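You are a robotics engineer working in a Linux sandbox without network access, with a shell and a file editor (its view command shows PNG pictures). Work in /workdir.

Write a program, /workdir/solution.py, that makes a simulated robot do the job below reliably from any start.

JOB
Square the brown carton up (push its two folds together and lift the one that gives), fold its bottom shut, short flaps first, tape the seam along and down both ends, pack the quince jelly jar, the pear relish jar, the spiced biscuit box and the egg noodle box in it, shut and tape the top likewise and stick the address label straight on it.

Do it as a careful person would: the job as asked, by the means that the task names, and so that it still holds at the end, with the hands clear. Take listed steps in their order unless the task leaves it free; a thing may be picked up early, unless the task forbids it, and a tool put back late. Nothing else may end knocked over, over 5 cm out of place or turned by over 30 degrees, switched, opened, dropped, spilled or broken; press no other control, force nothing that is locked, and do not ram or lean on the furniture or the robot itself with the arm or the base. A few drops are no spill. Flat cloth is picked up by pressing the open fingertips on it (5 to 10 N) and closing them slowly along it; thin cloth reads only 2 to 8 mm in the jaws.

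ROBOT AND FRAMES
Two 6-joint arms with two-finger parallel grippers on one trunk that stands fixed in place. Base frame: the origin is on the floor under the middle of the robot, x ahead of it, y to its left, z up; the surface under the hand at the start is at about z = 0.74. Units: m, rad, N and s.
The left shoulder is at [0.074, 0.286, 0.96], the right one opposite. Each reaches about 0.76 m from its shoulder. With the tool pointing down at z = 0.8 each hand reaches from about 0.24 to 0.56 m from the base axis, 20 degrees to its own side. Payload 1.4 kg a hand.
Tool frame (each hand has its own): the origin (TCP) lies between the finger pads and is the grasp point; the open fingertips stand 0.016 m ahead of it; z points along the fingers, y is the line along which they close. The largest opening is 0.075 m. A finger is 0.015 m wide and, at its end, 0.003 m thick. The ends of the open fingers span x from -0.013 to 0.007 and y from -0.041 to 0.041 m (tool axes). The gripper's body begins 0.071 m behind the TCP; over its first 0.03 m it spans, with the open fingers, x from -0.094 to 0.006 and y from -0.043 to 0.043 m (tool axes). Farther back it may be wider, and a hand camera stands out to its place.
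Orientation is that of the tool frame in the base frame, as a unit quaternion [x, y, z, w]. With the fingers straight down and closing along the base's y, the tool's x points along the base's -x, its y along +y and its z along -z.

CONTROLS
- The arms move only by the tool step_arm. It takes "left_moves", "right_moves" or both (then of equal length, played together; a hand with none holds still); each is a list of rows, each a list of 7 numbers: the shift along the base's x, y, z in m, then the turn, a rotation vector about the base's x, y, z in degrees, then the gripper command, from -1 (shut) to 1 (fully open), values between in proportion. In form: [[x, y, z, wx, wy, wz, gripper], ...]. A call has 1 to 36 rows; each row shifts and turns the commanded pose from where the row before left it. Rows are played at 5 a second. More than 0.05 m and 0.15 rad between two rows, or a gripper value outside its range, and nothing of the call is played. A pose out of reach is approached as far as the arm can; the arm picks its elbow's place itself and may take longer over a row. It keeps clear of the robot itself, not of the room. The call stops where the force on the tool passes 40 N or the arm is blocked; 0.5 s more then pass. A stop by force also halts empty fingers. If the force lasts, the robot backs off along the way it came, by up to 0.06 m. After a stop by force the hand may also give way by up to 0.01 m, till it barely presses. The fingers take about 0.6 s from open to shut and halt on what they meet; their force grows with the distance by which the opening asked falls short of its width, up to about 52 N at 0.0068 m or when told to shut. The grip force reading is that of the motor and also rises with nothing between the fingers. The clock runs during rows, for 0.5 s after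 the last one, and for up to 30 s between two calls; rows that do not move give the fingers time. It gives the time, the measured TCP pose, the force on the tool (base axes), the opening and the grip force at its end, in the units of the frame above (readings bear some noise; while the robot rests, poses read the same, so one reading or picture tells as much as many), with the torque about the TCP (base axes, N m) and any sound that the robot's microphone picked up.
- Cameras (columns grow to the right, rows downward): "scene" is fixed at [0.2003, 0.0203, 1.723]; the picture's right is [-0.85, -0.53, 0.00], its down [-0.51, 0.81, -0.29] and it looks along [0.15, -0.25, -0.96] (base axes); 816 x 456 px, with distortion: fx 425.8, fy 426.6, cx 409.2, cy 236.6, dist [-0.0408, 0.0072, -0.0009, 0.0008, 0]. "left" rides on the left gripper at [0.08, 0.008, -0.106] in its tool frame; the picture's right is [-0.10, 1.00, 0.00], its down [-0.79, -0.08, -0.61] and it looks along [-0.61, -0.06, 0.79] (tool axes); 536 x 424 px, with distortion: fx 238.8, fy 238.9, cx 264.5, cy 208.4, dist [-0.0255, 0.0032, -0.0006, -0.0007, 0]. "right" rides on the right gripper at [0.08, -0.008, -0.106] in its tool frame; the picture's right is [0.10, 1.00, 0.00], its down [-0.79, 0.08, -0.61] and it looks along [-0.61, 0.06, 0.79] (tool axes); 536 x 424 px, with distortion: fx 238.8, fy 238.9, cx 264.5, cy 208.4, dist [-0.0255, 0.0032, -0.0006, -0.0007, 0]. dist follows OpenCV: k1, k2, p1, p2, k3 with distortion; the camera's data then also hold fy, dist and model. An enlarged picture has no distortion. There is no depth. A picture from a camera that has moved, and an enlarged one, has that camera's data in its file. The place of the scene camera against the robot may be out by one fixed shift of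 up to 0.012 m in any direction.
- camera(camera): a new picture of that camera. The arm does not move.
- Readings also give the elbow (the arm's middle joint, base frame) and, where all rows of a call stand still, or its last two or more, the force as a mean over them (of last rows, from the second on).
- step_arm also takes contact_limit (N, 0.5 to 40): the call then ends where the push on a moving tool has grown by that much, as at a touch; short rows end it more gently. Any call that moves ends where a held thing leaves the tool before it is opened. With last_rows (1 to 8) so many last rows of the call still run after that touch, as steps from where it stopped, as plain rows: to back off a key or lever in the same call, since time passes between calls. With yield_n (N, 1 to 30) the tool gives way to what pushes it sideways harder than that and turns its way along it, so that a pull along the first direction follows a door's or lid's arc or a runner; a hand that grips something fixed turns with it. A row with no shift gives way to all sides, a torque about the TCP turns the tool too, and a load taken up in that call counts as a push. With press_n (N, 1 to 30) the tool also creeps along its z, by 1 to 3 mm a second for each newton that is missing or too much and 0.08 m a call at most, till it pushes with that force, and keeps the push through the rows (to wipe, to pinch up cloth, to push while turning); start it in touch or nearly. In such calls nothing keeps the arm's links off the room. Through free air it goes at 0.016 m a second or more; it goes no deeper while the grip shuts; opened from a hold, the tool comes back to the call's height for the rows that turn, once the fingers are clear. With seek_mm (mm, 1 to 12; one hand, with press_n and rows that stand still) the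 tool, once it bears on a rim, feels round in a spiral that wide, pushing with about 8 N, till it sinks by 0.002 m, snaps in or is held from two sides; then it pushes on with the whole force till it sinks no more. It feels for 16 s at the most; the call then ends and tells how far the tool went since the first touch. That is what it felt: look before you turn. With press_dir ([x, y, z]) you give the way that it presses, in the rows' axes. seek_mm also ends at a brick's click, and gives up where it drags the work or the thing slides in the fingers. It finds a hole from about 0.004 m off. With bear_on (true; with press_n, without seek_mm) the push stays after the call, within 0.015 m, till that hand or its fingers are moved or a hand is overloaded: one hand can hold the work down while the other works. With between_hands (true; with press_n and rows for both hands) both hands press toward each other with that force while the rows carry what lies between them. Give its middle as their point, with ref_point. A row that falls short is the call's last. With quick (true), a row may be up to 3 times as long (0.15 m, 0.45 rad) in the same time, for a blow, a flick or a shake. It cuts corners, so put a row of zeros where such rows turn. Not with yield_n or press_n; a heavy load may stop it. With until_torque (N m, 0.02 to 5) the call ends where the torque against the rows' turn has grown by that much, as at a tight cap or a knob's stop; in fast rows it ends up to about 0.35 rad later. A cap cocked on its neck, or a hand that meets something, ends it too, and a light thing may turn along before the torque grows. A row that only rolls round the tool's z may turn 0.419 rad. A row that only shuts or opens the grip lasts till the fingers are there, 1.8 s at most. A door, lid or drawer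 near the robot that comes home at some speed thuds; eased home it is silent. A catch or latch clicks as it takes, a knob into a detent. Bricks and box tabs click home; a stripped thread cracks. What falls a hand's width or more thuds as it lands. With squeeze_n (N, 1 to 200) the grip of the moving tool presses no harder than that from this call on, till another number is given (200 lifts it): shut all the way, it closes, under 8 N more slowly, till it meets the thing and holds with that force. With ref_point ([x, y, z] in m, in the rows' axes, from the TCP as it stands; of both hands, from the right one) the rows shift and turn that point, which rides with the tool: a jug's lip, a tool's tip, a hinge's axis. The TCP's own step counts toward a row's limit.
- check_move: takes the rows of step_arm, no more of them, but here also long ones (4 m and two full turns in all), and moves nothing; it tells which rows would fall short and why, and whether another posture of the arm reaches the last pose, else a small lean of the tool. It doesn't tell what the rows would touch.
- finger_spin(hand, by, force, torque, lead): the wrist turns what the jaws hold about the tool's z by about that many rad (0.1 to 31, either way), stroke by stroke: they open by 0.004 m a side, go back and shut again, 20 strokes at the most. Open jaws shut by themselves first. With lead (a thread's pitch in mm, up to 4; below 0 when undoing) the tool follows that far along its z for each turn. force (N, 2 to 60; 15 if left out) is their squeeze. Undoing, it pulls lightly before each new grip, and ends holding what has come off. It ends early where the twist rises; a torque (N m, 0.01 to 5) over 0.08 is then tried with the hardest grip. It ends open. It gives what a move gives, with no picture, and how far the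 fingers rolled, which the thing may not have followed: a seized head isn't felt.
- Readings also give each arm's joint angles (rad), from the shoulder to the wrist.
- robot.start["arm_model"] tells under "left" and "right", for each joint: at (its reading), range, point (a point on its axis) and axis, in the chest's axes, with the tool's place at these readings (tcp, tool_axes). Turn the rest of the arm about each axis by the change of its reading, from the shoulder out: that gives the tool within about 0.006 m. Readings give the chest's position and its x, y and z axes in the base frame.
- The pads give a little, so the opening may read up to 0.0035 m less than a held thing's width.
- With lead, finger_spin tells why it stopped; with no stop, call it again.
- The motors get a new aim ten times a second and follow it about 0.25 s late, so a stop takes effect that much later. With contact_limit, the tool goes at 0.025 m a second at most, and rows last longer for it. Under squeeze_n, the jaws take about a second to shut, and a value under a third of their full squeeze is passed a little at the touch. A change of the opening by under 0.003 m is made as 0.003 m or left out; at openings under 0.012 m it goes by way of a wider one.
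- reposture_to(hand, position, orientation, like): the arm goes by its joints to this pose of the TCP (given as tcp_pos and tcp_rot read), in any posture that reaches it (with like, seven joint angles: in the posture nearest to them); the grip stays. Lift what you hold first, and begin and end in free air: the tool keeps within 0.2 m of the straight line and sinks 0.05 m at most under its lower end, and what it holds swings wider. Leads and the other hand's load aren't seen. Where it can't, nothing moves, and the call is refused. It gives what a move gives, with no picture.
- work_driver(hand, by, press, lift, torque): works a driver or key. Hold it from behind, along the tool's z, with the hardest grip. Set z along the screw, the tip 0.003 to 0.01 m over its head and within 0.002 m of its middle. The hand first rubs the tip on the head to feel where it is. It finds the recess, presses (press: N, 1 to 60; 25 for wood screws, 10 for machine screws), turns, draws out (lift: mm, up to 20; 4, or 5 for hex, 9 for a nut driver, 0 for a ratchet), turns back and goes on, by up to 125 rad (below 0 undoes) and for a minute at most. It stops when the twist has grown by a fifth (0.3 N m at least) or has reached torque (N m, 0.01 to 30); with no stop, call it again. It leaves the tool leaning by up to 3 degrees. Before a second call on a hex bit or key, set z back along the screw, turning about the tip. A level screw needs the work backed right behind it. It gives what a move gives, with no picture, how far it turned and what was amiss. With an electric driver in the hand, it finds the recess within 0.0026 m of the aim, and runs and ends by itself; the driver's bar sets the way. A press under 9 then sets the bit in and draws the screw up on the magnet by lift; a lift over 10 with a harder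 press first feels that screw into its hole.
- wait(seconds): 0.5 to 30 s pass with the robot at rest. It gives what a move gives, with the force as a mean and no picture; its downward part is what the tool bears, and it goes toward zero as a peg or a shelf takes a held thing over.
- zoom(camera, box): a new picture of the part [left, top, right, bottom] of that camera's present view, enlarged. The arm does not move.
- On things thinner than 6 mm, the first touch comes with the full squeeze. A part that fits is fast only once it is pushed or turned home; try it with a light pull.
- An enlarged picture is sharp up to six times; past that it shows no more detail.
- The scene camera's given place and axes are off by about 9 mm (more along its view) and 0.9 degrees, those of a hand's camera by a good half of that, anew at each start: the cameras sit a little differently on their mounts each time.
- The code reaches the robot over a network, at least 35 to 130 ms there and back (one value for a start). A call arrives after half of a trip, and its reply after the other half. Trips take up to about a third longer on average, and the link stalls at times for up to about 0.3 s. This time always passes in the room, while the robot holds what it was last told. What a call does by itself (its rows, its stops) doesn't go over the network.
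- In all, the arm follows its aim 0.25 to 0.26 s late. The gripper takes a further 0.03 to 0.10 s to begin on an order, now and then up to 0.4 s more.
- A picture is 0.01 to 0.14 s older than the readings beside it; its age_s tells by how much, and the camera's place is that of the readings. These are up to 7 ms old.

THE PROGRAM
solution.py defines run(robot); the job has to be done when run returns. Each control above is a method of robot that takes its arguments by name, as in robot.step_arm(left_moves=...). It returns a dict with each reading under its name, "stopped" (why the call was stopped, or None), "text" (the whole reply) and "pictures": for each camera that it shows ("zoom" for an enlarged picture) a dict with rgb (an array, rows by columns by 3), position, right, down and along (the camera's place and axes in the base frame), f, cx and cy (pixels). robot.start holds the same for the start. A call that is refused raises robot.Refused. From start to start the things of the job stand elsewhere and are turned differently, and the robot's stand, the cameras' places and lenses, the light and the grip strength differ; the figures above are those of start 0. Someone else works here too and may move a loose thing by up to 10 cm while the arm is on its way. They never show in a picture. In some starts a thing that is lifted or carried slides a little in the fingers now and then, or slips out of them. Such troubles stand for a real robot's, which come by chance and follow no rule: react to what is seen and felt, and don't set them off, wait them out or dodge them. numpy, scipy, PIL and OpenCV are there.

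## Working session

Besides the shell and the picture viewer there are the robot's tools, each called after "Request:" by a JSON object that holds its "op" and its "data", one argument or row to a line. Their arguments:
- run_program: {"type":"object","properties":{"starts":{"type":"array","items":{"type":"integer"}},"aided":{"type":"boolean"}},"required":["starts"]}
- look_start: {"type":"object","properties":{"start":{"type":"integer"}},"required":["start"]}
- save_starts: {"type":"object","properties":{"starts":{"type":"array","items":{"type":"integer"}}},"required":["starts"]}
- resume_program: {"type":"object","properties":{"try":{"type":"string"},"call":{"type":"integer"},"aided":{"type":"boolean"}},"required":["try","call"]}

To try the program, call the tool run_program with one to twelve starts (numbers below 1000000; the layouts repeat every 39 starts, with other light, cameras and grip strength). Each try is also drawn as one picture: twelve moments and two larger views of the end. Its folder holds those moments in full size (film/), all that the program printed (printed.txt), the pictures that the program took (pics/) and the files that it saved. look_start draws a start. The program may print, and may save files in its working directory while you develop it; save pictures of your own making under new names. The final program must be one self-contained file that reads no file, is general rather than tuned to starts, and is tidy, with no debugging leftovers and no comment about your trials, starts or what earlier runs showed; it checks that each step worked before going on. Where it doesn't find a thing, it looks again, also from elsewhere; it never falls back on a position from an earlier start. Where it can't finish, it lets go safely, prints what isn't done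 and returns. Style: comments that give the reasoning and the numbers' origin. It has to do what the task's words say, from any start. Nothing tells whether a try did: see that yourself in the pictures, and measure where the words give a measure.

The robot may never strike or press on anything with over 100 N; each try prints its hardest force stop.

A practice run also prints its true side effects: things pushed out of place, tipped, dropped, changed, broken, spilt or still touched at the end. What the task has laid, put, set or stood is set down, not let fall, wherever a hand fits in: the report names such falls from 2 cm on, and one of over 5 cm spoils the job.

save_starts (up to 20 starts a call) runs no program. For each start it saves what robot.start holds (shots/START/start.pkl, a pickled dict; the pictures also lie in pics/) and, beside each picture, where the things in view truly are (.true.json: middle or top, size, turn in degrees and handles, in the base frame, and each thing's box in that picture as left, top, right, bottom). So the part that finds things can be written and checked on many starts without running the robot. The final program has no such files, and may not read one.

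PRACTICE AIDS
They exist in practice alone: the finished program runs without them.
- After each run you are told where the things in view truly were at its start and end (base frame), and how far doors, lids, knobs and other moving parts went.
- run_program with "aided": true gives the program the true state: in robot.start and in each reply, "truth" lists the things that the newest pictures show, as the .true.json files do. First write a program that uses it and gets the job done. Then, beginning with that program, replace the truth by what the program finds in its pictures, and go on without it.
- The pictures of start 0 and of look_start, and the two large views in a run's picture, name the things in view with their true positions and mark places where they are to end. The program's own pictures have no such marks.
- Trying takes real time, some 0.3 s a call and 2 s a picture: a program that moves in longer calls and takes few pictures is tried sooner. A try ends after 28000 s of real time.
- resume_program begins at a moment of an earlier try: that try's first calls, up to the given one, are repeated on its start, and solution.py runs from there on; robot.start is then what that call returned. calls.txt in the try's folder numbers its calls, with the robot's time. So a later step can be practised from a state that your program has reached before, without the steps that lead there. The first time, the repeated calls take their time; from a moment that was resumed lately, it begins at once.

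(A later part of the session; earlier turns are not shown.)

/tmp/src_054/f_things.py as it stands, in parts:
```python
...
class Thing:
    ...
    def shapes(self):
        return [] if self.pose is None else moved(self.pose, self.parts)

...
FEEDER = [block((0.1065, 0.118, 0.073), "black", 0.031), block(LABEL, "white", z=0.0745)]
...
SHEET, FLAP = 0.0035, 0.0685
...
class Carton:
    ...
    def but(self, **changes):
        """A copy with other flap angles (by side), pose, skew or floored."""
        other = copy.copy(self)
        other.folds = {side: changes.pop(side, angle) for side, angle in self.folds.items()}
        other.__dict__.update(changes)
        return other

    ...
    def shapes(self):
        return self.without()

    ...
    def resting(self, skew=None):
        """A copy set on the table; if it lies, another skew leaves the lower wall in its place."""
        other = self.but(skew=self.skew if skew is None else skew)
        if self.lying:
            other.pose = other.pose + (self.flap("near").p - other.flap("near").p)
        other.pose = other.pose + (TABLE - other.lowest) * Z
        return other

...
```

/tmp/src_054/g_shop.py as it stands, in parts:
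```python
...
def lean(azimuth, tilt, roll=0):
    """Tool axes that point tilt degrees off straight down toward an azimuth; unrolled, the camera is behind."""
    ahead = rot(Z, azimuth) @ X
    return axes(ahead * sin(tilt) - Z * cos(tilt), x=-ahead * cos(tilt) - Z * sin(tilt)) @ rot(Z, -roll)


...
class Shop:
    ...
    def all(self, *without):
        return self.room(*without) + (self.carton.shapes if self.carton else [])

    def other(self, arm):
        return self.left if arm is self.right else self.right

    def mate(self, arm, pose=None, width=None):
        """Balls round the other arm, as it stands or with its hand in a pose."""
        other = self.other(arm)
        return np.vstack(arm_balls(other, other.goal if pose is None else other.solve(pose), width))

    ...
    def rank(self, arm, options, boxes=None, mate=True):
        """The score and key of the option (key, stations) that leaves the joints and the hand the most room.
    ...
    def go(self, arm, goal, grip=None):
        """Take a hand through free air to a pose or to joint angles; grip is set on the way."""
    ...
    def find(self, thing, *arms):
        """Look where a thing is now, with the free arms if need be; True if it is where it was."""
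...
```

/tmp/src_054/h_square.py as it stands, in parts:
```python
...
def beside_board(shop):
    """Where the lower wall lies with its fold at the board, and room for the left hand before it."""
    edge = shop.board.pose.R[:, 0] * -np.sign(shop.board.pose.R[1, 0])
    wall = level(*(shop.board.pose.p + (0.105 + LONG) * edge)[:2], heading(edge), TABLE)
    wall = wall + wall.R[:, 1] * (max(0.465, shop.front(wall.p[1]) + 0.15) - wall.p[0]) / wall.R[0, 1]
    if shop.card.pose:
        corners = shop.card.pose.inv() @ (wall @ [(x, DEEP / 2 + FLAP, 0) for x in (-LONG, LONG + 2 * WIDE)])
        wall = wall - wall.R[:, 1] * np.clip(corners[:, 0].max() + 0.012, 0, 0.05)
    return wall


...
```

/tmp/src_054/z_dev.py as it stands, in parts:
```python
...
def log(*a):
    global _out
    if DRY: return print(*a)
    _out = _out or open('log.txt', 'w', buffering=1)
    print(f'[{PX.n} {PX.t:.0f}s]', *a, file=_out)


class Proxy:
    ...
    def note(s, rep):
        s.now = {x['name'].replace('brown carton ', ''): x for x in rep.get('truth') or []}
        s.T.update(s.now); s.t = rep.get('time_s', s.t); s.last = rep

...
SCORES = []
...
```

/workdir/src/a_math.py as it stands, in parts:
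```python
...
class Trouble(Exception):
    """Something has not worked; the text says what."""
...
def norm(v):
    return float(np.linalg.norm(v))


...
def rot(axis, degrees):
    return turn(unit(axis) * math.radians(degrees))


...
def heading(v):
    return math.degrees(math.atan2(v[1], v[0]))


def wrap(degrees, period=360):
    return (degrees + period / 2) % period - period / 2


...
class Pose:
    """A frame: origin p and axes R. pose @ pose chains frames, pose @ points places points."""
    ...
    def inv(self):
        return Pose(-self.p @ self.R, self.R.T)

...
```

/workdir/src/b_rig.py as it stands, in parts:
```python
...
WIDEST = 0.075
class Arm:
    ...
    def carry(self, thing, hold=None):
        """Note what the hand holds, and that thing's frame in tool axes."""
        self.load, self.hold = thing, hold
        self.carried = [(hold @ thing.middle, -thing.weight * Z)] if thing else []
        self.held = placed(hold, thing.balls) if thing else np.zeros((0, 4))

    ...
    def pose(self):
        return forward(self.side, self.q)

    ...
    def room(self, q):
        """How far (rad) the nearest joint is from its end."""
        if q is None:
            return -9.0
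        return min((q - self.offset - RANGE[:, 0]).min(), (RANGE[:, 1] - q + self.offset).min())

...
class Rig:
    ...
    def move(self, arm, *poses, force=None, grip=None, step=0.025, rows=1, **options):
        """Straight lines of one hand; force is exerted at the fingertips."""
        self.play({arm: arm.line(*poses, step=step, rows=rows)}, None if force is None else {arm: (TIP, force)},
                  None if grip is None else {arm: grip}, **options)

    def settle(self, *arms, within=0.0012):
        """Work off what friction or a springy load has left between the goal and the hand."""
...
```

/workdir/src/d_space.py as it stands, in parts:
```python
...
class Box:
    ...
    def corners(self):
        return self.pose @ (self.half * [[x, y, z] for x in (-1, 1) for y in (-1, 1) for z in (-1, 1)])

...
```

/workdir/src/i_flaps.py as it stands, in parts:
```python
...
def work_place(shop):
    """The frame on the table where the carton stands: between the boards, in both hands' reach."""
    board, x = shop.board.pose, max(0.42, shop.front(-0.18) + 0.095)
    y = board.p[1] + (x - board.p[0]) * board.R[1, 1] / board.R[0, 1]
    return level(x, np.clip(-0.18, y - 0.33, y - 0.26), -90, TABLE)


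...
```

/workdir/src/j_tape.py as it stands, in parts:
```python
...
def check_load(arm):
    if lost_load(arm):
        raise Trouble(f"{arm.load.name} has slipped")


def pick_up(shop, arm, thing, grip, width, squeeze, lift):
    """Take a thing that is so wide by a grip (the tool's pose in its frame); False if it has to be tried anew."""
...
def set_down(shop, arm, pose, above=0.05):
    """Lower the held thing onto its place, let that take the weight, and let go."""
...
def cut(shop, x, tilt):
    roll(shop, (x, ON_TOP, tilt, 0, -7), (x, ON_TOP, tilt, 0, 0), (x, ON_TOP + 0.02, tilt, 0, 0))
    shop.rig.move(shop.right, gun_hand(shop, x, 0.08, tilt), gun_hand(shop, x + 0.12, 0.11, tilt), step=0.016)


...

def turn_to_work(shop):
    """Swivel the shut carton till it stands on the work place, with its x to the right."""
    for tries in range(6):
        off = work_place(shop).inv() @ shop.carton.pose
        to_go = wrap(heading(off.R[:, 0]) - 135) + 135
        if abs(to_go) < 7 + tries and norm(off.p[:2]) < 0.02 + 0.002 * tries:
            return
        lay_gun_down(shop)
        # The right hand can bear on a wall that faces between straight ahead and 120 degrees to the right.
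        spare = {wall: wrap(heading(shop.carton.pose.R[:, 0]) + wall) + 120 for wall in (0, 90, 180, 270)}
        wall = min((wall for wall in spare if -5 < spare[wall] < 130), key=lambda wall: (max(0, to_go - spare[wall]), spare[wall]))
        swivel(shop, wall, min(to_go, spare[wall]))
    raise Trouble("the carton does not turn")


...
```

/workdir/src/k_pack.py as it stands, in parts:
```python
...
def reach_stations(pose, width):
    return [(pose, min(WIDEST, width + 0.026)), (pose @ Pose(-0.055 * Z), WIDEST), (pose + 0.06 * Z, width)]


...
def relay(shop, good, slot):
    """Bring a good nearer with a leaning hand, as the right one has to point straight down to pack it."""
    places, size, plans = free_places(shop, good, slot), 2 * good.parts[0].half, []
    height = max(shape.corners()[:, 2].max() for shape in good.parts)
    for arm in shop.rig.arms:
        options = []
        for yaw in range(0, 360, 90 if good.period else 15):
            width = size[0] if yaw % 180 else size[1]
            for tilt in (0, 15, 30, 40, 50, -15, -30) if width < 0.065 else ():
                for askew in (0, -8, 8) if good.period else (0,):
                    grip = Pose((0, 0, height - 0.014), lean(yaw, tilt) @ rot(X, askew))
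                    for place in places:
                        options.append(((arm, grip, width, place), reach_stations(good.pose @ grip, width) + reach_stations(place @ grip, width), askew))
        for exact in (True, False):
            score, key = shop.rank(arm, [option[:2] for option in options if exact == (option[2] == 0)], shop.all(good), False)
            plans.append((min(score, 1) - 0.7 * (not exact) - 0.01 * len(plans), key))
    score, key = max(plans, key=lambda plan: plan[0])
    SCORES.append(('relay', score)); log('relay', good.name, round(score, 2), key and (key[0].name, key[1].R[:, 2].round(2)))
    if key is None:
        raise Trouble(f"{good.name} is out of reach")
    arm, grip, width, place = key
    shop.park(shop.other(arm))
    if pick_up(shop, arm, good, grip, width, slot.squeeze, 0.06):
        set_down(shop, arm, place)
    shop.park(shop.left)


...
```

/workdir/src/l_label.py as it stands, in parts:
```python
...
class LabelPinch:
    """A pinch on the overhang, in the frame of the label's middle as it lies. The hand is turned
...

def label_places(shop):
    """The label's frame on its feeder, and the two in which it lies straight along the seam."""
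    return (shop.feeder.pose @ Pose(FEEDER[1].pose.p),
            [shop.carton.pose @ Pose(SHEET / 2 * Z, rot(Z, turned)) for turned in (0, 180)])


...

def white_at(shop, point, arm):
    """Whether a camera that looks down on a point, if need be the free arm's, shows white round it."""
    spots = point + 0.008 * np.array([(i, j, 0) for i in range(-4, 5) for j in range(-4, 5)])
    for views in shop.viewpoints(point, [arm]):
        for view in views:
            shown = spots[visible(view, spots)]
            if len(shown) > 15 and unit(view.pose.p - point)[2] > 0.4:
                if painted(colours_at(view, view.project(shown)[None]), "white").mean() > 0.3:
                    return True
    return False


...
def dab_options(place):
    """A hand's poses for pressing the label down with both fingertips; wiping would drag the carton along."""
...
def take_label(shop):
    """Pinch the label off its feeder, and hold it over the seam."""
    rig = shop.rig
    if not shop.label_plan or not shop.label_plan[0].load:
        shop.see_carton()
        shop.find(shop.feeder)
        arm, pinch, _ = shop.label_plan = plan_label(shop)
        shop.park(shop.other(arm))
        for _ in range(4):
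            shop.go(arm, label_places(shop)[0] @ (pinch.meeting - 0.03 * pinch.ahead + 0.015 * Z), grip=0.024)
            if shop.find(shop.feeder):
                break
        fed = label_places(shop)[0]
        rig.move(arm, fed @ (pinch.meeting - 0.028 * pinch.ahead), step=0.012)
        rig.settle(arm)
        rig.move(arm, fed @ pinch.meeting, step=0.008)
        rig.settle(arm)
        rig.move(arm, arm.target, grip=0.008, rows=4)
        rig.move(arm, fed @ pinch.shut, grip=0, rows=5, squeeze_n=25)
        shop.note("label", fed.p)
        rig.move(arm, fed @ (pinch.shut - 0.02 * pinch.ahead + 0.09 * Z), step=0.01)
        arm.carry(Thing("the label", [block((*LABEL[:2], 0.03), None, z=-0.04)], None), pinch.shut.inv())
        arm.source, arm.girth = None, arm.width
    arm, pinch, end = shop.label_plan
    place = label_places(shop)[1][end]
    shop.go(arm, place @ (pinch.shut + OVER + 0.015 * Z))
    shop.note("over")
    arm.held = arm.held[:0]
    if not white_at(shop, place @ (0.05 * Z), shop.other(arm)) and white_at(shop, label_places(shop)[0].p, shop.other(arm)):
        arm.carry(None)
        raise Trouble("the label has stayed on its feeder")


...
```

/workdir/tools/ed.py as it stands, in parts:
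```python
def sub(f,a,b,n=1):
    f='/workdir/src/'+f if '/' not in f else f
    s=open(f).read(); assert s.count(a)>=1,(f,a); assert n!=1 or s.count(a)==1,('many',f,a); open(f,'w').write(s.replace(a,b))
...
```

```bash
cd /workdir; cat > /tmp/e.py <<'E'
exec(open('/workdir/tools/ed.py').read())
sub('h_square.py','np.clip(corners[:, 0].max() + 0.012, 0, 0.05)','np.clip(corners[:, 0].max() + 0.012, 0, 0.026)')
sub('j_tape.py','''def turn_to_work(shop):
    """Swivel the shut carton till it stands on the work place, with its x to the right."""
    for tries in range(6):
        off = work_place(shop).inv() @ shop.carton.pose
        to_go = wrap(heading(off.R[:, 0]) - 135) + 135
''','''def turn_to_work(shop, beyond=0):
    """Swivel the shut carton till it stands on the work place, or turned clockwise beyond that."""
    for tries in range(6):
        off = work_place(shop).inv() @ shop.carton.pose
        to_go = wrap(heading(off.R[:, 0]) + beyond - 135) + 135
''')
cut('l_label.py','def label_places(','def white_at(','''def on_feeder(shop):
    return shop.feeder.pose @ Pose(FEEDER[1].pose.p)


def on_seam(carton, end):
    """The label's frame where it lies straight along the seam; end is 0 or 180 degrees."""
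    return carton.pose @ Pose(SHEET / 2 * Z, rot(Z, end))


def plan_label(shop):
    """The hand, its pinch, the label's end on the seam, and the turn of the carton that they need, if any.

    If it can be, the pinch is from straight ahead and nearly level, and the carton stays as it is."""
    fed, boxes, plans = on_feeder(shop), shop.room(shop.feeder) + shop.feeder.shapes[:1], []
    for beyond, aside, slope, arm in itertools.product((0, 45, 90, -30, 135), (0, 30, 60, 90), (12, 20, 30), shop.rig.arms):
        carton = shop.carton.but(pose=work_place(shop) @ Pose(R=rot(Z, -beyond))).resting() if beyond else shop.carton
        for turned, sign, end in itertools.product({aside, -aside}, (1, -1), (0, 180)):
            pinch, place = LabelPinch(turned, slope, sign), on_seam(carton, end)
            score, _ = shop.rank(arm, [(pinch, [(fed @ pinch.meeting, 0.024), (fed @ (pinch.meeting - 0.03 * pinch.ahead), 0.024),
                                                (fed @ pinch.shut + 0.09 * Z, 0), (place @ pinch.shut, 0, *carton.shapes),
                                                (place @ (pinch.shut - 0.04 * pinch.ahead), 0.01), (place @ pinch.shut + 0.06 * Z, 0)])], boxes, False)
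            if score > 0:
                presser = shop.other(arm)
                score = min(score, shop.rank(presser, dab_options(place), mate=[shop.mate(presser, place @ pinch.shut)])[0])
                plans.append((score, (arm, pinch, end, beyond)))
        if plans and max(score for score, _ in plans) > 0.5:
            break
    if not plans:
        raise Trouble("the label is out of reach")
    score, key = max(plans, key=lambda plan: plan[0])
    SCORES.append(('label', score)); log('label', round(score, 2), key[0].name, aside, slope, key[2:])
    return key


''')
s=open('/workdir/src/l_label.py').read()
s=s.replace('label_places(shop)[0]','on_feeder(shop)').replace('label_places(shop)[1][end]','on_seam(shop.carton, end)')
s=s.replace('''        arm, pinch, _ = shop.label_plan = plan_label(shop)
''','''        arm, pinch, end, beyond = plan_label(shop)
        shop.label_plan = arm, pinch, end
        if beyond:
            turn_to_work(shop, beyond)
''')
open('/workdir/src/l_label.py','w').write(s)
E
python3 /tmp/e.py; cat tools/drypatch.py | head -30; ./mk.sh exp/s1.py; export OMP_NUM_THREADS=1; for n in 6 11; do (python3 tools/dry.py -v $n > /tmp/d$n.txt &) ; done; sleep 45; for n in 6 11; do grep -E "^label|^relay|^spot|FAIL|^ok|WHY|pin_lower" /tmp/d$n.txt | cut -c1-170; done
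```

```text
_pu=pick_up
def pick_up(shop,arm,thing,grip,width,*a):
    arm.mock_w=width; return _pu(shop,arm,thing,grip,width,*a)
_sd=set_down
def set_down(shop,arm,*a,**k):
    r=_sd(shop,arm,*a,**k); arm.mock_w=0.003; return r
_pi=put_in
def put_in(shop,*a,**k):
    r=_pi(shop,*a,**k); shop.right.mock_w=0.003; return r
white_at=lambda *a: True
_ro=roll
def roll(*a): _ro(*a); return True
JOB[0][1][0]=Shop.survey
built
choose l 1.12 #377/602 az=-1 tilt=35 x=[0.2 1.  0.1] 0.3s  <pin_lower_flap:1572>
spot [ 0.4  -0.06] 0.021 [ 1.2  1.1 -0.3  0.4  1.1  1.1  1.2]
relay the biscuit box -0.54 ('left', array([-0.5 , -0.14, -0.86]))
spot [ 0.4  -0.06] 0.021 [0.6 0.7 1.1 1.2 1.  0.6 0.6]
relay the noodle box 1.0 ('left', array([-0.  , -0.26, -0.97]))
spot [ 0.4  -0.06] 0.021 [1.2 1.2 1.2 1.2 1.2 1.2 1.2]
relay a jar 1.0 ('left', array([-0.66, -0.38, -0.64]))
spot [ 0.4  -0.06] 0.021 [1.2 1.2 1.2 1.2 1.2 1.2 1.2]
relay a jar 1.0 ('left', array([-0.45, -0.45, -0.77]))
label 0.9 left 90 12 (0, 45)
ok 1 of 1 time 1284
relay median 1.0 worst -0.54(6) 1.0(6) 1.0(6) 1.0(6)
choose l 0.19 #235/602 az=-19 tilt=40 x=[-0.3  0.8 -0.5] 0.2s s0:touch5 0.002, s0:touch7 0.003, s1:chest 0.008 <pin_lower_flap:1572>
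spot [ 0.41 -0.06] 0.016 [0.9 1.  1.2 1.3 1.1 0.8 0.9]
relay the noodle box 1.0 ('left', array([-0.  , -0.26, -0.97]))
spot [ 0.41 -0.06] 0.016 [1.3 1.3 1.3 1.3 1.3 1.3 1.3]
relay a jar 1.0 ('left', array([-0.25, -0.43, -0.87]))
spot [ 0.41 -0.06] 0.016 [1.3 1.3 1.3 1.3 1.3 1.3 1.3]
relay a jar 1.0 ('left', array([-0.  , -0.26, -0.97]))
label 0.65 left 60 20 (0, 0)
ok 1 of 1 time 1203
<pin_lower_flap:1572 push_folds:1611> median 0.19 worst 0.19(11)
label median 0.65 worst 0.65(11)
```

```bash
cd /workdir; cat > /tmp/e.py <<'E'
exec(open('/workdir/tools/ed.py').read())
cut('j_tape.py','def pick_up(','def set_down(','''def pick_up(shop, arm, thing, grip, width, squeeze, lift, twist=0):
    """Take a thing that is so wide by a grip (the tool's pose in its frame); False if it has to be tried anew.

    The hand may come turned by twist about the upright, as the jaws turn a light thing square to them."""
    rig, opening = shop.rig, min(WIDEST, width + 0.026)

    def hand(back=0.0):
        return thing.pose @ Pose(R=rot(Z, twist)) @ grip @ Pose(-back * Z)

    shop.go(arm, hand(0.055), grip=opening)
    if not shop.find(thing, arm):
        return False
    if norm(arm.pose.p - hand().p) > 0.07:
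        shop.go(arm, hand(0.055))
    rig.move(arm, hand(0.03), step=0.015)
    rig.settle(arm)
    rig.move(arm, hand(), step=0.01)
    rig.settle(arm)
    # Shut at full speed, a finger that meets the thing first would strike it.
    rig.move(arm, arm.target, grip=width - 0.004, rows=7, squeeze_n=squeeze)
    rig.move(arm, arm.target, grip=0, rows=3)
    shop.note("grip", thing.pose.p)
    if abs(arm.width - width) < 0.006:
        # The jaws centre it and turn it square to them; the hand's other errors stay.
        arm.carry(thing, grip.inv() + (arm.pose.inv() @ hand().p) * (1, 0, 1))
        arm.source, arm.girth, thing.pose = hand() @ grip.inv(), arm.width, None
        rig.move(arm, arm.target, rows=2)
        rig.move(arm, arm.target + lift * Z, step=0.012)
        check_load(arm)
        return True
    rig.move(arm, arm.target, grip=opening, rows=5)
    rig.move(arm, arm.target @ Pose(-0.055 * Z), step=0.015)
    shop.find(thing, arm)
    return False


''')
cut('k_pack.py','''    for arm in shop.rig.arms:
        options = []''','''    score, key = max(plans''','''    for twist, arm in itertools.product((0, 12, -12, 24, -24) if good.period else (0,), shop.rig.arms):
        options, pose = [], good.pose @ Pose(R=rot(Z, twist))
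        for yaw in range(0, 360, 90 if good.period else 15):
            width = size[0] if yaw % 180 else size[1]
            for tilt in (0, 15, 30, 40, 50, -15, -30) if width < 0.065 - 0.0005 * abs(twist) else ():
                grip = Pose((0, 0, height - 0.014), lean(yaw, tilt))
                options += [((arm, grip, width, twist, place), reach_stations(pose @ grip, width) + reach_stations(place @ grip, width))
                            for place in places]
        score, key = shop.rank(arm, options, shop.all(good), False)
        plans.append((min(score, 0.8) - 0.02 * len(plans), key))
''')
sub('k_pack.py','    arm, grip, width, place = key\n','    arm, grip, width, twist, place = key\n')
sub('k_pack.py','slot.squeeze, 0.06):\n        set_down','slot.squeeze, 0.06, twist):\n        set_down')
sub('k_pack.py','key[1].R[:, 2].round(2)))','key[1].R[:, 2].round(2), key[3]))')
E
python3 /tmp/e.py; ./mk.sh exp/s1.py; export OMP_NUM_THREADS=1; time LOW=0.5 python3 tools/dry.py
```

```text
built
ok 39 of 39 time 1182
<pin_lower_flap:1572 push_folds:1611> median 1.02 worst 0.19(11) 0.58(23) 0.61(24) 0.65(15) 0.87(18)
<take_flap:1680 take_short:1749> median 0.68 worst -0.34(31) 0.09(0) 0.09(1) 0.09(2) 0.09(3)
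<press_shorts:1859 fold_shut:1918> median 0.58 worst 0.39(11) 0.58(0) 0.58(0) 0.58(1) 0.58(1)
<take_flap:1680 fold_long:1893> median 1.0 worst 0.47(6) 0.47(11) 0.64(4) 0.64(21) 0.64(35)
real	9m21.011s
user	18m9.325s
sys	0m0.258s
```

Request:
{"op": "run_program", "data": {
  "starts": [45,50,79,93,101,103,106,109],
  "aided": true
}}

```text
start 45: the program ran to its end; ended at 1953 s after 1273 calls; force stops 0; side effects: none; picture: runs/055_start45/film.png
truly, at the start (base frame, m): quince jelly jar middle [0.663, 0.072, 0.782], turned 99.0 degrees; brown carton inside top [0.451, -0.146, 0.811], turned -93.0 degrees; pear relish jar middle [0.649, 0.167, 0.782], turned 99.0 degrees; spiced biscuit box middle [0.58, 0.055, 0.776], turned 99.0 degrees; egg noodle box middle [0.563, 0.163, 0.781], turned 99.0 degrees; address label middle [0.454, 0.088, 0.823], turned 99.0 degrees; brown carton left bottom flap middle [0.416, -0.117, 0.748], turned to 0.0 degrees (shut 90.0, open 0.0); brown carton front bottom flap middle [0.411, -0.144, 0.742], turned to 0.0 degrees (shut 90.0, open 0.0); brown carton back bottom flap middle [0.404, -0.279, 0.75], turned to 0.0 degrees (shut 90.0, open 0.0); label feeder middle [0.428, 0.084, 0.785], turned 99.0 degrees; brown carton left wall middle [0.497, -0.121, 0.748], turned to 2.0 degrees (shut 90.0, open 0.0); brown carton back wall middle [0.489, -0.283, 0.75], turned to 178.0 degrees (shut 90.0, open 0.0); brown carton left top flap middle [0.578, -0.125, 0.748], turned to 0.0 degrees (shut 90.0, open 0.0); brown carton front top flap middle [0.581, -0.153, 0.742], turned to 0.0 degrees (shut 90.0, open 0.0); parts board middle [0.528, 0.099, 0.744], turned 99.0 degrees
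truly, at the end (base frame, m): brown carton middle [0.49, -0.222, 0.792], turned -132.0 degrees; address label middle [0.44, -0.172, 0.845], turned 138.0 degrees; brown carton right wall middle [0.373, -0.249, 0.792], turned to 87.9 degrees (shut 90.0, open 0.0); brown carton right top flap middle [0.395, -0.223, 0.839], turned to 89.7 degrees (shut 90.0, open 0.0); blue tape gun middle [0.522, -0.474, 0.777], turned -4.0 degrees; brown carton front top flap middle [0.465, -0.199, 0.843], turned to 90.0 degrees (shut 90.0, open 0.0); brown carton back top flap middle [0.41, -0.156, 0.843], turned to 90.0 degrees (shut 90.0, open 0.0); parts board middle [0.527, -0.477, 0.744], turned -93.0 degrees
truly, parts that move: brown carton left bottom flap turns from 90 (shut) to 0 (open) degrees: 0 at the start, 0 to 95.4 on the way, 89.6 at the end; brown carton front bottom flap turns from 90 (shut) to 0 (open) degrees: 0 at the start, -1.1 to 90.3 on the way, 90 at the end; brown carton back bottom flap turns from 90 (shut) to 0 (open) degrees: 0 at the start, -2.3 to 90.2 on the way, 90 at the end; brown carton left wall turns from 90 (shut) to 0 (open) degrees: 2 at the start, 2 to 135 on the way, 87.9 at the end; brown carton back wall turns from 90 (shut) to 0 (open) degrees: 178 at the start, 45 to 178 on the way, 92.1 at the end; brown carton left top flap turns from 90 (shut) to 0 (open) degrees: 0 at the start, -1.5 to 93.6 on the way, 89.7 at the end; brown carton front top flap turns from 90 (shut) to 0 (open) degrees: 0 at the start, 0 to 90.3 on the way, 90 at the end; brown carton back top flap turns from 90 (shut) to 0 (open) degrees: 0 at the start, -0.8 to 90.1 on the way, 90 at the end
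tape_seam: no tape came off along the seam
The job is done.
call 1273 t=1953

start 50: the program ran to its end; ended at 155 s after 96 calls; force stops 0; side effects: none; picture: runs/055_start50/film.png
truly, at the start (base frame, m): brown carton middle [0.353, -0.291, 0.742], turned -66.0 degrees; quince jelly jar middle [0.517, -0.029, 0.782], turned 101.0 degrees; brown carton inside top [0.312, -0.309, 0.811], turned -66.0 degrees; pear relish jar middle [0.499, 0.065, 0.782], turned 101.0 degrees; spiced biscuit box middle [0.435, -0.05, 0.776], turned 101.0 degrees; egg noodle box middle [0.413, 0.058, 0.781], turned 101.0 degrees; address label middle [0.307, -0.021, 0.823], turned 101.0 degrees; brown carton left wall middle [0.342, -0.266, 0.748], turned to 2.0 degrees (shut 90.0, open 0.0); brown carton left bottom flap middle [0.267, -0.299, 0.748], turned to 0.0 degrees (shut 90.0, open 0.0); brown carton front bottom flap middle [0.275, -0.326, 0.742], turned to 0.0 degrees (shut 90.0, open 0.0); brown carton left top flap middle [0.416, -0.233, 0.748], turned to 0.0 degrees (shut 90.0, open 0.0); brown carton front top flap middle [0.431, -0.257, 0.742], turned to 0.0 degrees (shut 90.0, open 0.0); brown carton back wall middle [0.407, -0.415, 0.75], turned to 178.0 degrees (shut 90.0, open 0.0); brown carton back bottom flap middle [0.329, -0.449, 0.75], turned to 0.0 degrees (shut 90.0, open 0.0); label feeder middle [0.281, -0.026, 0.785], turned 101.0 degrees; brown carton back top flap middle [0.485, -0.381, 0.75], turned to 0.0 degrees (shut 90.0, open 0.0)
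truly, at the end (base frame, m): brown carton middle [0.423, -0.202, 0.742], turned -79.0 degrees; quince jelly jar middle [0.517, -0.029, 0.782], turned 101.0 degrees; brown carton inside top [0.38, -0.21, 0.811], turned -79.0 degrees; pear relish jar middle [0.499, 0.065, 0.782], turned 101.0 degrees; spiced biscuit box middle [0.434, -0.049, 0.776], turned 101.0 degrees; egg noodle box middle [0.413, 0.059, 0.781], turned 101.0 degrees; address label middle [0.307, -0.021, 0.823], turned 101.0 degrees; brown carton right wall middle [0.454, -0.362, 0.744], turned to 2.0 degrees (shut 90.0, open 0.0); brown carton front bottom flap middle [0.34, -0.218, 0.742], turned to 0.0 degrees (shut 90.0, open 0.0); brown carton left bottom flap middle [0.338, -0.19, 0.748], turned to 0.0 degrees (shut 90.0, open 0.0); brown carton back wall middle [0.449, -0.334, 0.75], turned to 178.0 degrees (shut 90.0, open 0.0); brown carton right bottom flap middle [0.375, -0.377, 0.744], turned to -0.0 degrees (shut 90.0, open 0.0); brown carton back bottom flap middle [0.366, -0.351, 0.75], turned to 0.0 degrees (shut 90.0, open 0.0); brown carton back top flap middle [0.533, -0.318, 0.75], turned to 0.0 degrees (shut 90.0, open 0.0); brown carton left wall middle [0.418, -0.175, 0.748], turned to 2.0 degrees (shut 90.0, open 0.0); label feeder middle [0.281, -0.026, 0.785], turned 101.0 degrees
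truly, parts that move: brown carton left wall turns from 90 (shut) to 0 (open) degrees: 2 at the start, 2 to 2 on the way, 2 at the end; brown carton left bottom flap turns from 90 (shut) to 0 (open) degrees: 0 at the start, 0 to 0 on the way, 0 at the end; brown carton front bottom flap turns from 90 (shut) to 0 (open) degrees: 0 at the start, 0 to 0 on the way, 0 at the end; brown carton left top flap turns from 90 (shut) to 0 (open) degrees: 0 at the start, 0 to 0 on the way, 0 at the end; brown carton front top flap turns from 90 (shut) to 0 (open) degrees: 0 at the start, 0 to 0 on the way, 0 at the end; brown carton back wall turns from 90 (shut) to 0 (open) degrees: 178 at the start, 178 to 178 on the way, 178 at the end; brown carton back bottom flap turns from 90 (shut) to 0 (open) degrees: 0 at the start, 0 to 0 on the way, 0 at the end; brown carton back top flap turns from 90 (shut) to 0 (open) degrees: 0 at the start, 0 to 0 on the way, 0 at the end
open_carton: a pose was out of reach
open_carton: a pose was out of reach
open_carton: a pose was out of reach
open_carton: a pose was out of reach
open_carton: a pose was out of reach
open_carton: a pose was out of reach
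Not done: square the carton up; fold its bottom shut; tape its bottom; turn it over; pack the goods; fold its top shut; tape its top; put the tape gun back; stick the label on; take the hands away
clear_hands: a pose was out of reach
clear_hands: a pose was out of reach
clear_hands: a pose was out of reach
clear_hands: a pose was out of reach
clear_hands: a pose was out of reach
clear_hands: a pose was out of reach
call 96 t=155

start 79: the program ran to its end; ended at 1726 s after 1112 calls; force stops 0; side effects: none; picture: runs/055_start79/film.png
truly, at the start (base frame, m): brown carton middle [0.456, -0.078, 0.742], turned -85.0 degrees; quince jelly jar middle [0.357, 0.246, 0.782], turned -94.0 degrees; brown carton inside top [0.412, -0.082, 0.811], turned -85.0 degrees; pear relish jar middle [0.349, 0.15, 0.782], turned -94.0 degrees; spiced biscuit box middle [0.442, 0.243, 0.776], turned -94.0 degrees; egg noodle box middle [0.433, 0.134, 0.781], turned -94.0 degrees; address label middle [0.557, 0.182, 0.823], turned -94.0 degrees; brown carton left bottom flap middle [0.373, -0.058, 0.748], turned to 0.0 degrees (shut 90.0, open 0.0); brown carton front bottom flap middle [0.371, -0.086, 0.742], turned to 0.0 degrees (shut 90.0, open 0.0); brown carton back bottom flap middle [0.384, -0.221, 0.75], turned to 0.0 degrees (shut 90.0, open 0.0); parts board middle [0.482, 0.188, 0.744], turned -94.0 degrees; brown carton left wall middle [0.454, -0.051, 0.748], turned to 2.0 degrees (shut 90.0, open 0.0); brown carton back wall middle [0.469, -0.213, 0.75], turned to 178.0 degrees (shut 90.0, open 0.0); label feeder middle [0.583, 0.18, 0.785], turned -94.0 degrees; brown carton left top flap middle [0.534, -0.043, 0.748], turned to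 0.0 degrees (shut 90.0, open 0.0); brown carton front top flap middle [0.541, -0.07, 0.742], turned to 0.0 degrees (shut 90.0, open 0.0)
truly, at the end (base frame, m): brown carton middle [0.483, -0.136, 0.792], turned -91.0 degrees; pear relish jar middle [0.377, -0.097, 0.781], turned -135.0 degrees; address label middle [0.413, -0.139, 0.845], turned 180.0 degrees; blue tape gun middle [0.477, -0.432, 0.777], turned -4.0 degrees; parts board middle [0.485, -0.434, 0.744], turned -95.0 degrees; brown carton right top flap middle [0.412, -0.199, 0.839], turned to 89.7 degrees (shut 90.0, open 0.0); brown carton right wall middle [0.412, -0.233, 0.792], turned to 88.0 degrees (shut 90.0, open 0.0); brown carton back top flap middle [0.379, -0.138, 0.843], turned to 90.1 degrees (shut 90.0, open 0.0)
truly, parts that move: brown carton left bottom flap turns from 90 (shut) to 0 (open) degrees: 0 at the start, 0 to 95.3 on the way, 89.6 at the end; brown carton front bottom flap turns from 90 (shut) to 0 (open) degrees: 0 at the start, -2 to 90.3 on the way, 90 at the end; brown carton back bottom flap turns from 90 (shut) to 0 (open) degrees: 0 at the start, -3.5 to 90.3 on the way, 90 at the end; brown carton left wall turns from 90 (shut) to 0 (open) degrees: 2 at the start, 2 to 135 on the way, 88 at the end; brown carton back wall turns from 90 (shut) to 0 (open) degrees: 178 at the start, 45 to 178 on the way, 92 at the end; brown carton left top flap turns from 90 (shut) to 0 (open) degrees: 0 at the start, -2.2 to 95.9 on the way, 89.7 at the end; brown carton front top flap turns from 90 (shut) to 0 (open) degrees: 0 at the start, -0.5 to 90.3 on the way, 90.1 at the end; brown carton back top flap turns from 90 (shut) to 0 (open) degrees: 0 at the start, -0.8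 to 90.2 on the way, 90.1 at the end
The job is done.
call 1112 t=1726

start 93: the program ran to its end; ended at 941 s after 595 calls; force stops 0; side effects: none; picture: runs/055_start93/film.png
truly, at the start (base frame, m): quince jelly jar middle [0.368, 0.026, 0.782], turned -92.0 degrees; brown carton inside top [0.397, -0.269, 0.811], turned -87.0 degrees; pear relish jar middle [0.365, -0.07, 0.782], turned -92.0 degrees; spiced biscuit box middle [0.453, 0.027, 0.776], turned -92.0 degrees; egg noodle box middle [0.449, -0.083, 0.781], turned -92.0 degrees; address label middle [0.571, -0.029, 0.823], turned -92.0 degrees; brown carton left bottom flap middle [0.359, -0.243, 0.748], turned to 0.0 degrees (shut 90.0, open 0.0); brown carton front bottom flap middle [0.357, -0.271, 0.742], turned to 0.0 degrees (shut 90.0, open 0.0); brown carton left wall middle [0.44, -0.239, 0.748], turned to 2.0 degrees (shut 90.0, open 0.0); brown carton back bottom flap middle [0.364, -0.406, 0.75], turned to 0.0 degrees (shut 90.0, open 0.0); brown carton back wall middle [0.449, -0.401, 0.75], turned to 178.0 degrees (shut 90.0, open 0.0); brown carton left top flap middle [0.521, -0.235, 0.748], turned to 0.0 degrees (shut 90.0, open 0.0); brown carton front top flap middle [0.527, -0.262, 0.742], turned to 0.0 degrees (shut 90.0, open 0.0); brown carton back top flap middle [0.533, -0.397, 0.75], turned to 0.0 degrees (shut 90.0, open 0.0); parts board middle [0.496, -0.027, 0.744], turned -92.0 degrees; label feeder middle [0.597, -0.03, 0.785], turned -92.0 degrees
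truly, at the end (base frame, m): brown carton middle [0.507, -0.28, 0.859], turned 95.0 degrees; quince jelly jar middle [0.368, 0.027, 0.782], turned -92.0 degrees; brown carton inside top [0.438, -0.286, 0.904], turned 95.0 degrees; pear relish jar middle [0.365, -0.069, 0.782], turned -92.0 degrees; spiced biscuit box middle [0.453, 0.028, 0.776], turned -92.0 degrees; egg noodle box middle [0.449, -0.082, 0.781], turned -92.0 degrees; address label middle [0.571, -0.028, 0.823], turned -92.0 degrees; brown carton left bottom flap middle [0.443, -0.348, 0.906], turned to 89.8 degrees (shut 90.0, open 0.0); brown carton back bottom flap middle [0.403, -0.289, 0.91], turned to 90.1 degrees (shut 90.0, open 0.0); brown carton back wall middle [0.369, -0.292, 0.859], turned to 90.1 degrees (shut 90.0, open 0.0); brown carton left wall middle [0.446, -0.382, 0.859], turned to 89.9 degrees (shut 90.0, open 0.0); brown carton front bottom flap middle [0.473, -0.283, 0.91], turned to 90.1 degrees (shut 90.0, open 0.0); brown carton back top flap middle [0.369, -0.292, 0.774], turned to 0.3 degrees (shut 90.0, open 0.0); brown carton left top flap middle [0.446, -0.382, 0.778], turned to 0.1 degrees (shut 90.0, open 0.0); brown carton right bottom flap middle [0.433, -0.224, 0.906], turned to 89.8 degrees (shut 90.0, open 0.0); blue tape gun middle [0.427, -0.695, 0.775], turned 41.0 degrees
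truly, parts that move: brown carton left bottom flap turns from 90 (shut) to 0 (open) degrees: 0 at the start, 0 to 97 on the way, 89.8 at the end; brown carton front bottom flap turns from 90 (shut) to 0 (open) degrees: 0 at the start, -0.3 to 90.3 on the way, 90.1 at the end; brown carton left wall turns from 90 (shut) to 0 (open) degrees: 2 at the start, 2 to 135 on the way, 89.9 at the end; brown carton back bottom flap turns from 90 (shut) to 0 (open) degrees: 0 at the start, -4.3 to 90.2 on the way, 90.1 at the end; brown carton back wall turns from 90 (shut) to 0 (open) degrees: 178 at the start, 45 to 178 on the way, 90.1 at the end; brown carton left top flap turns from 90 (shut) to 0 (open) degrees: 0 at the start, 0 to 0.1 on the way, 0.1 at the end; brown carton front top flap turns from 90 (shut) to 0 (open) degrees: 0 at the start, -1.1 to 2.2 on the way, 0.5 at the end; brown carton back top flap turns from 90 (shut) to 0 (open) degrees: 0 at the start, -0.5 to 1.6 on the way, 0.3 at the end
tape_seam: stopped in row 4 (right hand): the held thing left the tool; the commanded pose is now the measured one
tape_end: stopped in row 6 (right hand): the held thing left the tool; the commanded pose is now the measured one
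tape_end: the right hand has no room to work
tape_end: the right hand has no room to work
tape_end: the right hand has no room to work
tape_end: the right hand has no room to work
tape_end: the right hand has no room to work
Not done: tape its bottom; turn it over; pack the goods; fold its top shut; tape its top; put the tape gun back; stick the label on; take the hands away
call 595 t=941

start 101: the program ran to its end; ended at 1965 s after 1315 calls; force stops 0; side effects: none; picture: runs/055_start101/film.png
truly, at the start (base frame, m): brown carton middle [0.353, -0.28, 0.742], turned -76.0 degrees; quince jelly jar middle [0.263, 0.023, 0.782], turned -89.0 degrees; brown carton inside top [0.31, -0.291, 0.811], turned -76.0 degrees; pear relish jar middle [0.264, -0.073, 0.782], turned -89.0 degrees; spiced biscuit box middle [0.348, 0.027, 0.776], turned -89.0 degrees; egg noodle box middle [0.349, -0.083, 0.781], turned -89.0 degrees; address label middle [0.469, -0.024, 0.823], turned -89.0 degrees; brown carton front bottom flap middle [0.27, -0.301, 0.742], turned to 0.0 degrees (shut 90.0, open 0.0); brown carton back bottom flap middle [0.304, -0.431, 0.75], turned to 0.0 degrees (shut 90.0, open 0.0); brown carton left bottom flap middle [0.267, -0.273, 0.748], turned to 0.0 degrees (shut 90.0, open 0.0); brown carton back wall middle [0.386, -0.41, 0.75], turned to 178.0 degrees (shut 90.0, open 0.0); brown carton left wall middle [0.346, -0.253, 0.748], turned to 2.0 degrees (shut 90.0, open 0.0); brown carton left top flap middle [0.425, -0.233, 0.748], turned to 0.0 degrees (shut 90.0, open 0.0); brown carton front top flap middle [0.435, -0.258, 0.742], turned to 0.0 degrees (shut 90.0, open 0.0); brown carton back top flap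 middle [0.469, -0.389, 0.75], turned to 0.0 degrees (shut 90.0, open 0.0); blue tape gun middle [0.379, -0.649, 0.777], turned 1.0 degrees
truly, at the end (base frame, m): brown carton middle [0.491, -0.279, 0.792], turned -88.0 degrees; quince jelly jar middle [0.458, -0.24, 0.781], turned -8.0 degrees; address label middle [0.42, -0.281, 0.845], turned -177.0 degrees; brown carton right top flap middle [0.424, -0.344, 0.839], turned to 89.9 degrees (shut 90.0, open 0.0); brown carton back top flap middle [0.387, -0.283, 0.843], turned to 90.2 degrees (shut 90.0, open 0.0); brown carton right wall middle [0.425, -0.379, 0.792], turned to 89.8 degrees (shut 90.0, open 0.0); brown carton back wall middle [0.352, -0.284, 0.792], turned to 90.2 degrees (shut 90.0, open 0.0); blue tape gun middle [0.374, -0.647, 0.777], turned 1.0 degrees; parts board middle [0.38, -0.648, 0.744], turned -90.0 degrees; brown carton front top flap middle [0.456, -0.281, 0.843], turned to 90.2 degrees (shut 90.0, open 0.0); brown carton left top flap middle [0.419, -0.22, 0.839], turned to 89.9 degrees (shut 90.0, open 0.0)
truly, parts that move: brown carton front bottom flap turns from 90 (shut) to 0 (open) degrees: 0 at the start, -1.2 to 90.3 on the way, 90 at the end; brown carton back bottom flap turns from 90 (shut) to 0 (open) degrees: 0 at the start, -2.7 to 90.4 on the way, 90 at the end; brown carton left bottom flap turns from 90 (shut) to 0 (open) degrees: 0 at the start, 0 to 93.8 on the way, 89.6 at the end; brown carton back wall turns from 90 (shut) to 0 (open) degrees: 178 at the start, 45 to 178 on the way, 90.2 at the end; brown carton left wall turns from 90 (shut) to 0 (open) degrees: 2 at the start, 2 to 135 on the way, 89.8 at the end; brown carton left top flap turns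 from 90 (shut) to 0 (open) degrees: 0 at the start, -2.3 to 93.3 on the way, 89.9 at the end; brown carton front top flap turns from 90 (shut) to 0 (open) degrees: 0 at the start, -0.9 to 90.3 on the way, 90.2 at the end; brown carton back top flap turns from 90 (shut) to 0 (open) degrees: 0 at the start, 0 to 90.3 on the way, 90.2 at the end
fold_shut: stopped in row 9 (left hand): the arm was blocked (hand on something outside); the commanded pose is now the measured one
fold_shut: stopped in row 9 (left hand): the arm was blocked (hand on something outside); the commanded pose is now the measured one
tape_seam: no tape came off along the seam
The job is done.
call 1315 t=1965

start 103: the program ran to its end; ended at 1862 s after 1159 calls; force stops 0; side effects: none; picture: runs/055_start103/film.png
truly, at the start (base frame, m): brown carton middle [0.445, -0.101, 0.742], turned -92.0 degrees; quince jelly jar middle [0.37, 0.181, 0.782], turned -90.0 degrees; brown carton inside top [0.4, -0.099, 0.811], turned -92.0 degrees; pear relish jar middle [0.371, 0.085, 0.782], turned -90.0 degrees; spiced biscuit box middle [0.455, 0.185, 0.776], turned -90.0 degrees; egg noodle box middle [0.456, 0.075, 0.781], turned -90.0 degrees; address label middle [0.576, 0.133, 0.823], turned -90.0 degrees; brown carton front bottom flap middle [0.36, -0.097, 0.742], turned to 0.0 degrees (shut 90.0, open 0.0); brown carton left bottom flap middle [0.365, -0.07, 0.748], turned to 0.0 degrees (shut 90.0, open 0.0); brown carton back bottom flap middle [0.355, -0.232, 0.75], turned to 0.0 degrees (shut 90.0, open 0.0); parts board middle [0.501, 0.133, 0.744], turned -90.0 degrees; brown carton left wall middle [0.446, -0.073, 0.748], turned to 2.0 degrees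 (shut 90.0, open 0.0); brown carton back wall middle [0.44, -0.235, 0.75], turned to 178.0 degrees (shut 90.0, open 0.0); label feeder middle [0.602, 0.133, 0.785], turned -90.0 degrees; brown carton left top flap middle [0.527, -0.076, 0.748], turned to 0.0 degrees (shut 90.0, open 0.0); brown carton front top flap middle [0.53, -0.104, 0.742], turned to 0.0 degrees (shut 90.0, open 0.0)
truly, at the end (base frame, m): brown carton middle [0.49, -0.187, 0.792], turned -91.0 degrees; pear relish jar middle [0.382, -0.147, 0.781], turned -90.0 degrees; address label middle [0.416, -0.186, 0.845], turned 179.0 degrees; brown carton right top flap middle [0.418, -0.251, 0.839], turned to 89.8 degrees (shut 90.0, open 0.0); blue tape gun middle [0.464, -0.499, 0.777], turned 4.0 degrees; brown carton right wall middle [0.419, -0.285, 0.792], turned to 87.7 degrees (shut 90.0, open 0.0); parts board middle [0.467, -0.499, 0.744], turned -87.0 degrees; brown carton back top flap middle [0.385, -0.191, 0.843], turned to 90.1 degrees (shut 90.0, open 0.0); brown carton back wall middle [0.351, -0.19, 0.792], turned to 92.3 degrees (shut 90.0, open 0.0); brown carton front top flap middle [0.455, -0.187, 0.843], turned to 90.1 degrees (shut 90.0, open 0.0)
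truly, parts that move: brown carton front bottom flap turns from 90 (shut) to 0 (open) degrees: 0 at the start, -0.2 to 90.3 on the way, 90 at the end; brown carton left bottom flap turns from 90 (shut) to 0 (open) degrees: 0 at the start, 0 to 96.3 on the way, 89.6 at the end; brown carton back bottom flap turns from 90 (shut) to 0 (open) degrees: 0 at the start, -1.5 to 90.3 on the way, 90 at the end; brown carton left wall turns from 90 (shut) to 0 (open) degrees: 2 at the start, 2 to 135 on the way, 87.7 at the end; brown carton back wall turns from 90 (shut) to 0 (open) degrees: 178 at the start, 45 to 178 on the way, 92.3 at the end; brown carton left top flap turns from 90 (shut) to 0 (open) degrees: 0 at the start, -1.9 to 95.1 on the way, 89.8 at the end; brown carton front top flap turns from 90 (shut) to 0 (open) degrees: 0 at the start, -0.4 to 90.3 on the way, 90.1 at the end; brown carton back top flap turns from 90 (shut) to 0 (open) degrees: 0 at the start, -0.5 to 90.2 on the way, 90.1 at the end
tape_end: a pose was out of reach
tape_end: a pose was out of reach
tape_end: a pose was out of reach
tape_end: a pose was out of reach
The job is done.
call 1159 t=1862

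start 106: the program ran to its end; ended at 572 s after 387 calls; force stops 0; side effects: none; picture: runs/055_start106/film.png
truly, at the start (base frame, m): brown carton middle [0.475, -0.171, 0.742], turned -115.0 degrees; quince jelly jar middle [0.365, 0.138, 0.782], turned -95.0 degrees; brown carton inside top [0.434, -0.153, 0.811], turned -115.0 degrees; pear relish jar middle [0.358, 0.042, 0.782], turned -95.0 degrees; spiced biscuit box middle [0.45, 0.135, 0.776], turned -95.0 degrees; egg noodle box middle [0.442, 0.025, 0.781], turned -95.0 degrees; address label middle [0.566, 0.073, 0.823], turned -95.0 degrees; brown carton front bottom flap middle [0.398, -0.136, 0.742], turned to 0.0 degrees (shut 90.0, open 0.0); brown carton left bottom flap middle [0.413, -0.112, 0.748], turned to 0.0 degrees (shut 90.0, open 0.0); brown carton back bottom flap middle [0.342, -0.259, 0.75], turned to 0.0 degrees (shut 90.0, open 0.0); brown carton right bottom flap middle [0.334, -0.285, 0.744], turned to -0.0 degrees (shut 90.0, open 0.0); brown carton left wall middle [0.487, -0.146, 0.748], turned to 2.0 degrees (shut 90.0, open 0.0); parts board middle [0.491, 0.079, 0.744], turned -95.0 degrees; brown carton back wall middle [0.419, -0.294, 0.75], turned to 178.0 degrees (shut 90.0, open 0.0); brown carton right wall middle [0.407, -0.319, 0.744], turned to 2.0 degrees (shut 90.0, open 0.0); brown carton left top flap middle [0.56, -0.18, 0.748], turned to 0.0 degrees (shut 90.0, open 0.0)
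truly, at the end (base frame, m): brown carton middle [0.358, -0.161, 0.859], turned -91.0 degrees; quince jelly jar middle [0.365, 0.139, 0.782], turned -95.0 degrees; pear relish jar middle [0.357, 0.043, 0.782], turned -95.0 degrees; spiced biscuit box middle [0.45, 0.136, 0.776], turned -95.0 degrees; egg noodle box middle [0.441, 0.026, 0.781], turned -95.0 degrees; address label middle [0.566, 0.074, 0.823], turned -95.0 degrees; brown carton right wall middle [0.426, -0.262, 0.859], turned to 87.3 degrees (shut 90.0, open 0.0); brown carton right bottom flap middle [0.428, -0.228, 0.907], turned to 88.5 degrees (shut 90.0, open 0.0); brown carton front bottom flap middle [0.385, -0.162, 0.931], turned to 52.5 degrees (shut 90.0, open 0.0); blue tape gun middle [0.475, -0.551, 0.777], turned -11.0 degrees; parts board middle [0.476, -0.551, 0.744], turned -101.0 degrees; brown carton right top flap middle [0.426, -0.262, 0.778], turned to -0.0 degrees (shut 90.0, open 0.0); brown carton back bottom flap middle [0.47, -0.169, 0.931], turned to 50.7 degrees (shut 90.0, open 0.0); brown carton front top flap middle [0.359, -0.161, 0.774], turned to 1.3 degrees (shut 90.0, open 0.0)
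truly, parts that move: brown carton front bottom flap turns from 90 (shut) to 0 (open) degrees: 0 at the start, -2.1 to 90.3 on the way, 52.5 at the end; brown carton left bottom flap turns from 90 (shut) to 0 (open) degrees: 0 at the start, 0 to 95 on the way, 88.6 at the end; brown carton back bottom flap turns from 90 (shut) to 0 (open) degrees: 0 at the start, -3.8 to 87.7 on the way, 50.7 at the end; brown carton right bottom flap turns from 90 (shut) to 0 (open) degrees: -0 at the start, -5.8 to 94.9 on the way, 88.5 at the end; brown carton left wall turns from 90 (shut) to 0 (open) degrees: 2 at the start, 2 to 135 on the way, 87.3 at the end; brown carton back wall turns from 90 (shut) to 0 (open) degrees: 178 at the start, 45 to 178 on the way, 92.7 at the end; brown carton right wall turns from 90 (shut) to 0 (open) degrees: 2 at the start, 2 to 135 on the way, 87.3 at the end; brown carton left top flap turns from 90 (shut) to 0 (open) degrees: 0 at the start, 0 to 0.1 on the way, 0.1 at the end
tape_seam: the right hand has no room to work
tape_seam: the right hand has no room to work
tape_seam: the right hand has no room to work
tape_seam: the right hand has no room to work
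tape_seam: the right hand has no room to work
tape_seam: the right hand has no room to work
Not done: tape its bottom; turn it over; pack the goods; fold its top shut; tape its top; put the tape gun back; stick the label on; take the hands away
call 387 t=572

start 109: the program ran to its end; ended at 2618 s after 1671 calls; force stops 0; side effects: none; picture: runs/055_start109/film.png
truly, at the start (base frame, m): quince jelly jar middle [0.36, 0.264, 0.782], turned -96.0 degrees; brown carton inside top [0.419, -0.026, 0.811], turned -122.0 degrees; pear relish jar middle [0.35, 0.169, 0.782], turned -96.0 degrees; spiced biscuit box middle [0.445, 0.259, 0.776], turned -96.0 degrees; egg noodle box middle [0.434, 0.15, 0.781], turned -96.0 degrees; address label middle [0.559, 0.196, 0.823], turned -96.0 degrees; brown carton back bottom flap middle [0.313, -0.119, 0.75], turned to 0.0 degrees (shut 90.0, open 0.0); brown carton right bottom flap middle [0.301, -0.144, 0.744], turned to -0.0 degrees (shut 90.0, open 0.0); brown carton front bottom flap middle [0.385, -0.005, 0.742], turned to 0.0 degrees (shut 90.0, open 0.0); brown carton left bottom flap middle [0.403, 0.016, 0.748], turned to 0.0 degrees (shut 90.0, open 0.0); brown carton back wall middle [0.385, -0.164, 0.75], turned to 178.0 degrees (shut 90.0, open 0.0); parts board middle [0.485, 0.203, 0.744], turned -96.0 degrees; brown carton right wall middle [0.37, -0.188, 0.744], turned to 2.0 degrees (shut 90.0, open 0.0); brown carton left wall middle [0.471, -0.027, 0.748], turned to 2.0 degrees (shut 90.0, open 0.0); label feeder middle [0.585, 0.193, 0.785], turned -96.0 degrees; brown carton back top flap middle [0.457, -0.21, 0.75], turned to 0.0 degrees (shut 90.0, open 0.0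)
truly, at the end (base frame, m): brown carton middle [0.455, -0.118, 0.792], turned -92.0 degrees; spiced biscuit box middle [0.355, -0.154, 0.775], turned 178.0 degrees; address label middle [0.56, 0.199, 0.823], turned -96.0 degrees; blue tape gun middle [0.431, -0.463, 0.777], turned 54.0 degrees; parts board middle [0.471, -0.423, 0.744], turned -85.0 degrees; brown carton right top flap middle [0.382, -0.181, 0.839], turned to 89.6 degrees (shut 90.0, open 0.0); brown carton right wall middle [0.382, -0.215, 0.792], turned to 87.2 degrees (shut 90.0, open 0.0)
truly, parts that move: brown carton back bottom flap turns from 90 (shut) to 0 (open) degrees: 0 at the start, -4.2 to 90 on the way, 90 at the end; brown carton right bottom flap turns from 90 (shut) to 0 (open) degrees: -0 at the start, -6.4 to 94.5 on the way, 89.6 at the end; brown carton front bottom flap turns from 90 (shut) to 0 (open) degrees: 0 at the start, -0.5 to 90.3 on the way, 90 at the end; brown carton left bottom flap turns from 90 (shut) to 0 (open) degrees: 0 at the start, 0 to 96.1 on the way, 89.6 at the end; brown carton back wall turns from 90 (shut) to 0 (open) degrees: 178 at the start, 45 to 178 on the way, 92.8 at the end; brown carton right wall turns from 90 (shut) to 0 (open) degrees: 2 at the start, 2 to 135 on the way, 87.2 at the end; brown carton left wall turns from 90 (shut) to 0 (open) degrees: 2 at the start, 2 to 135 on the way, 87.2 at the end; brown carton back top flap turns from 90 (shut) to 0 (open) degrees: 0 at the start, -0.7 to 90 on the way, 89.5 at the end
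tape_end: the carton does not turn
tape_end: the carton does not turn
tape_end: the carton does not turn
tape_end: the carton does not turn
tape_end: the carton does not turn
tape_end: the carton does not turn
Not done: tape its top; put the tape gun back; stick the label on; take the hands away
call 1671 t=2618
```

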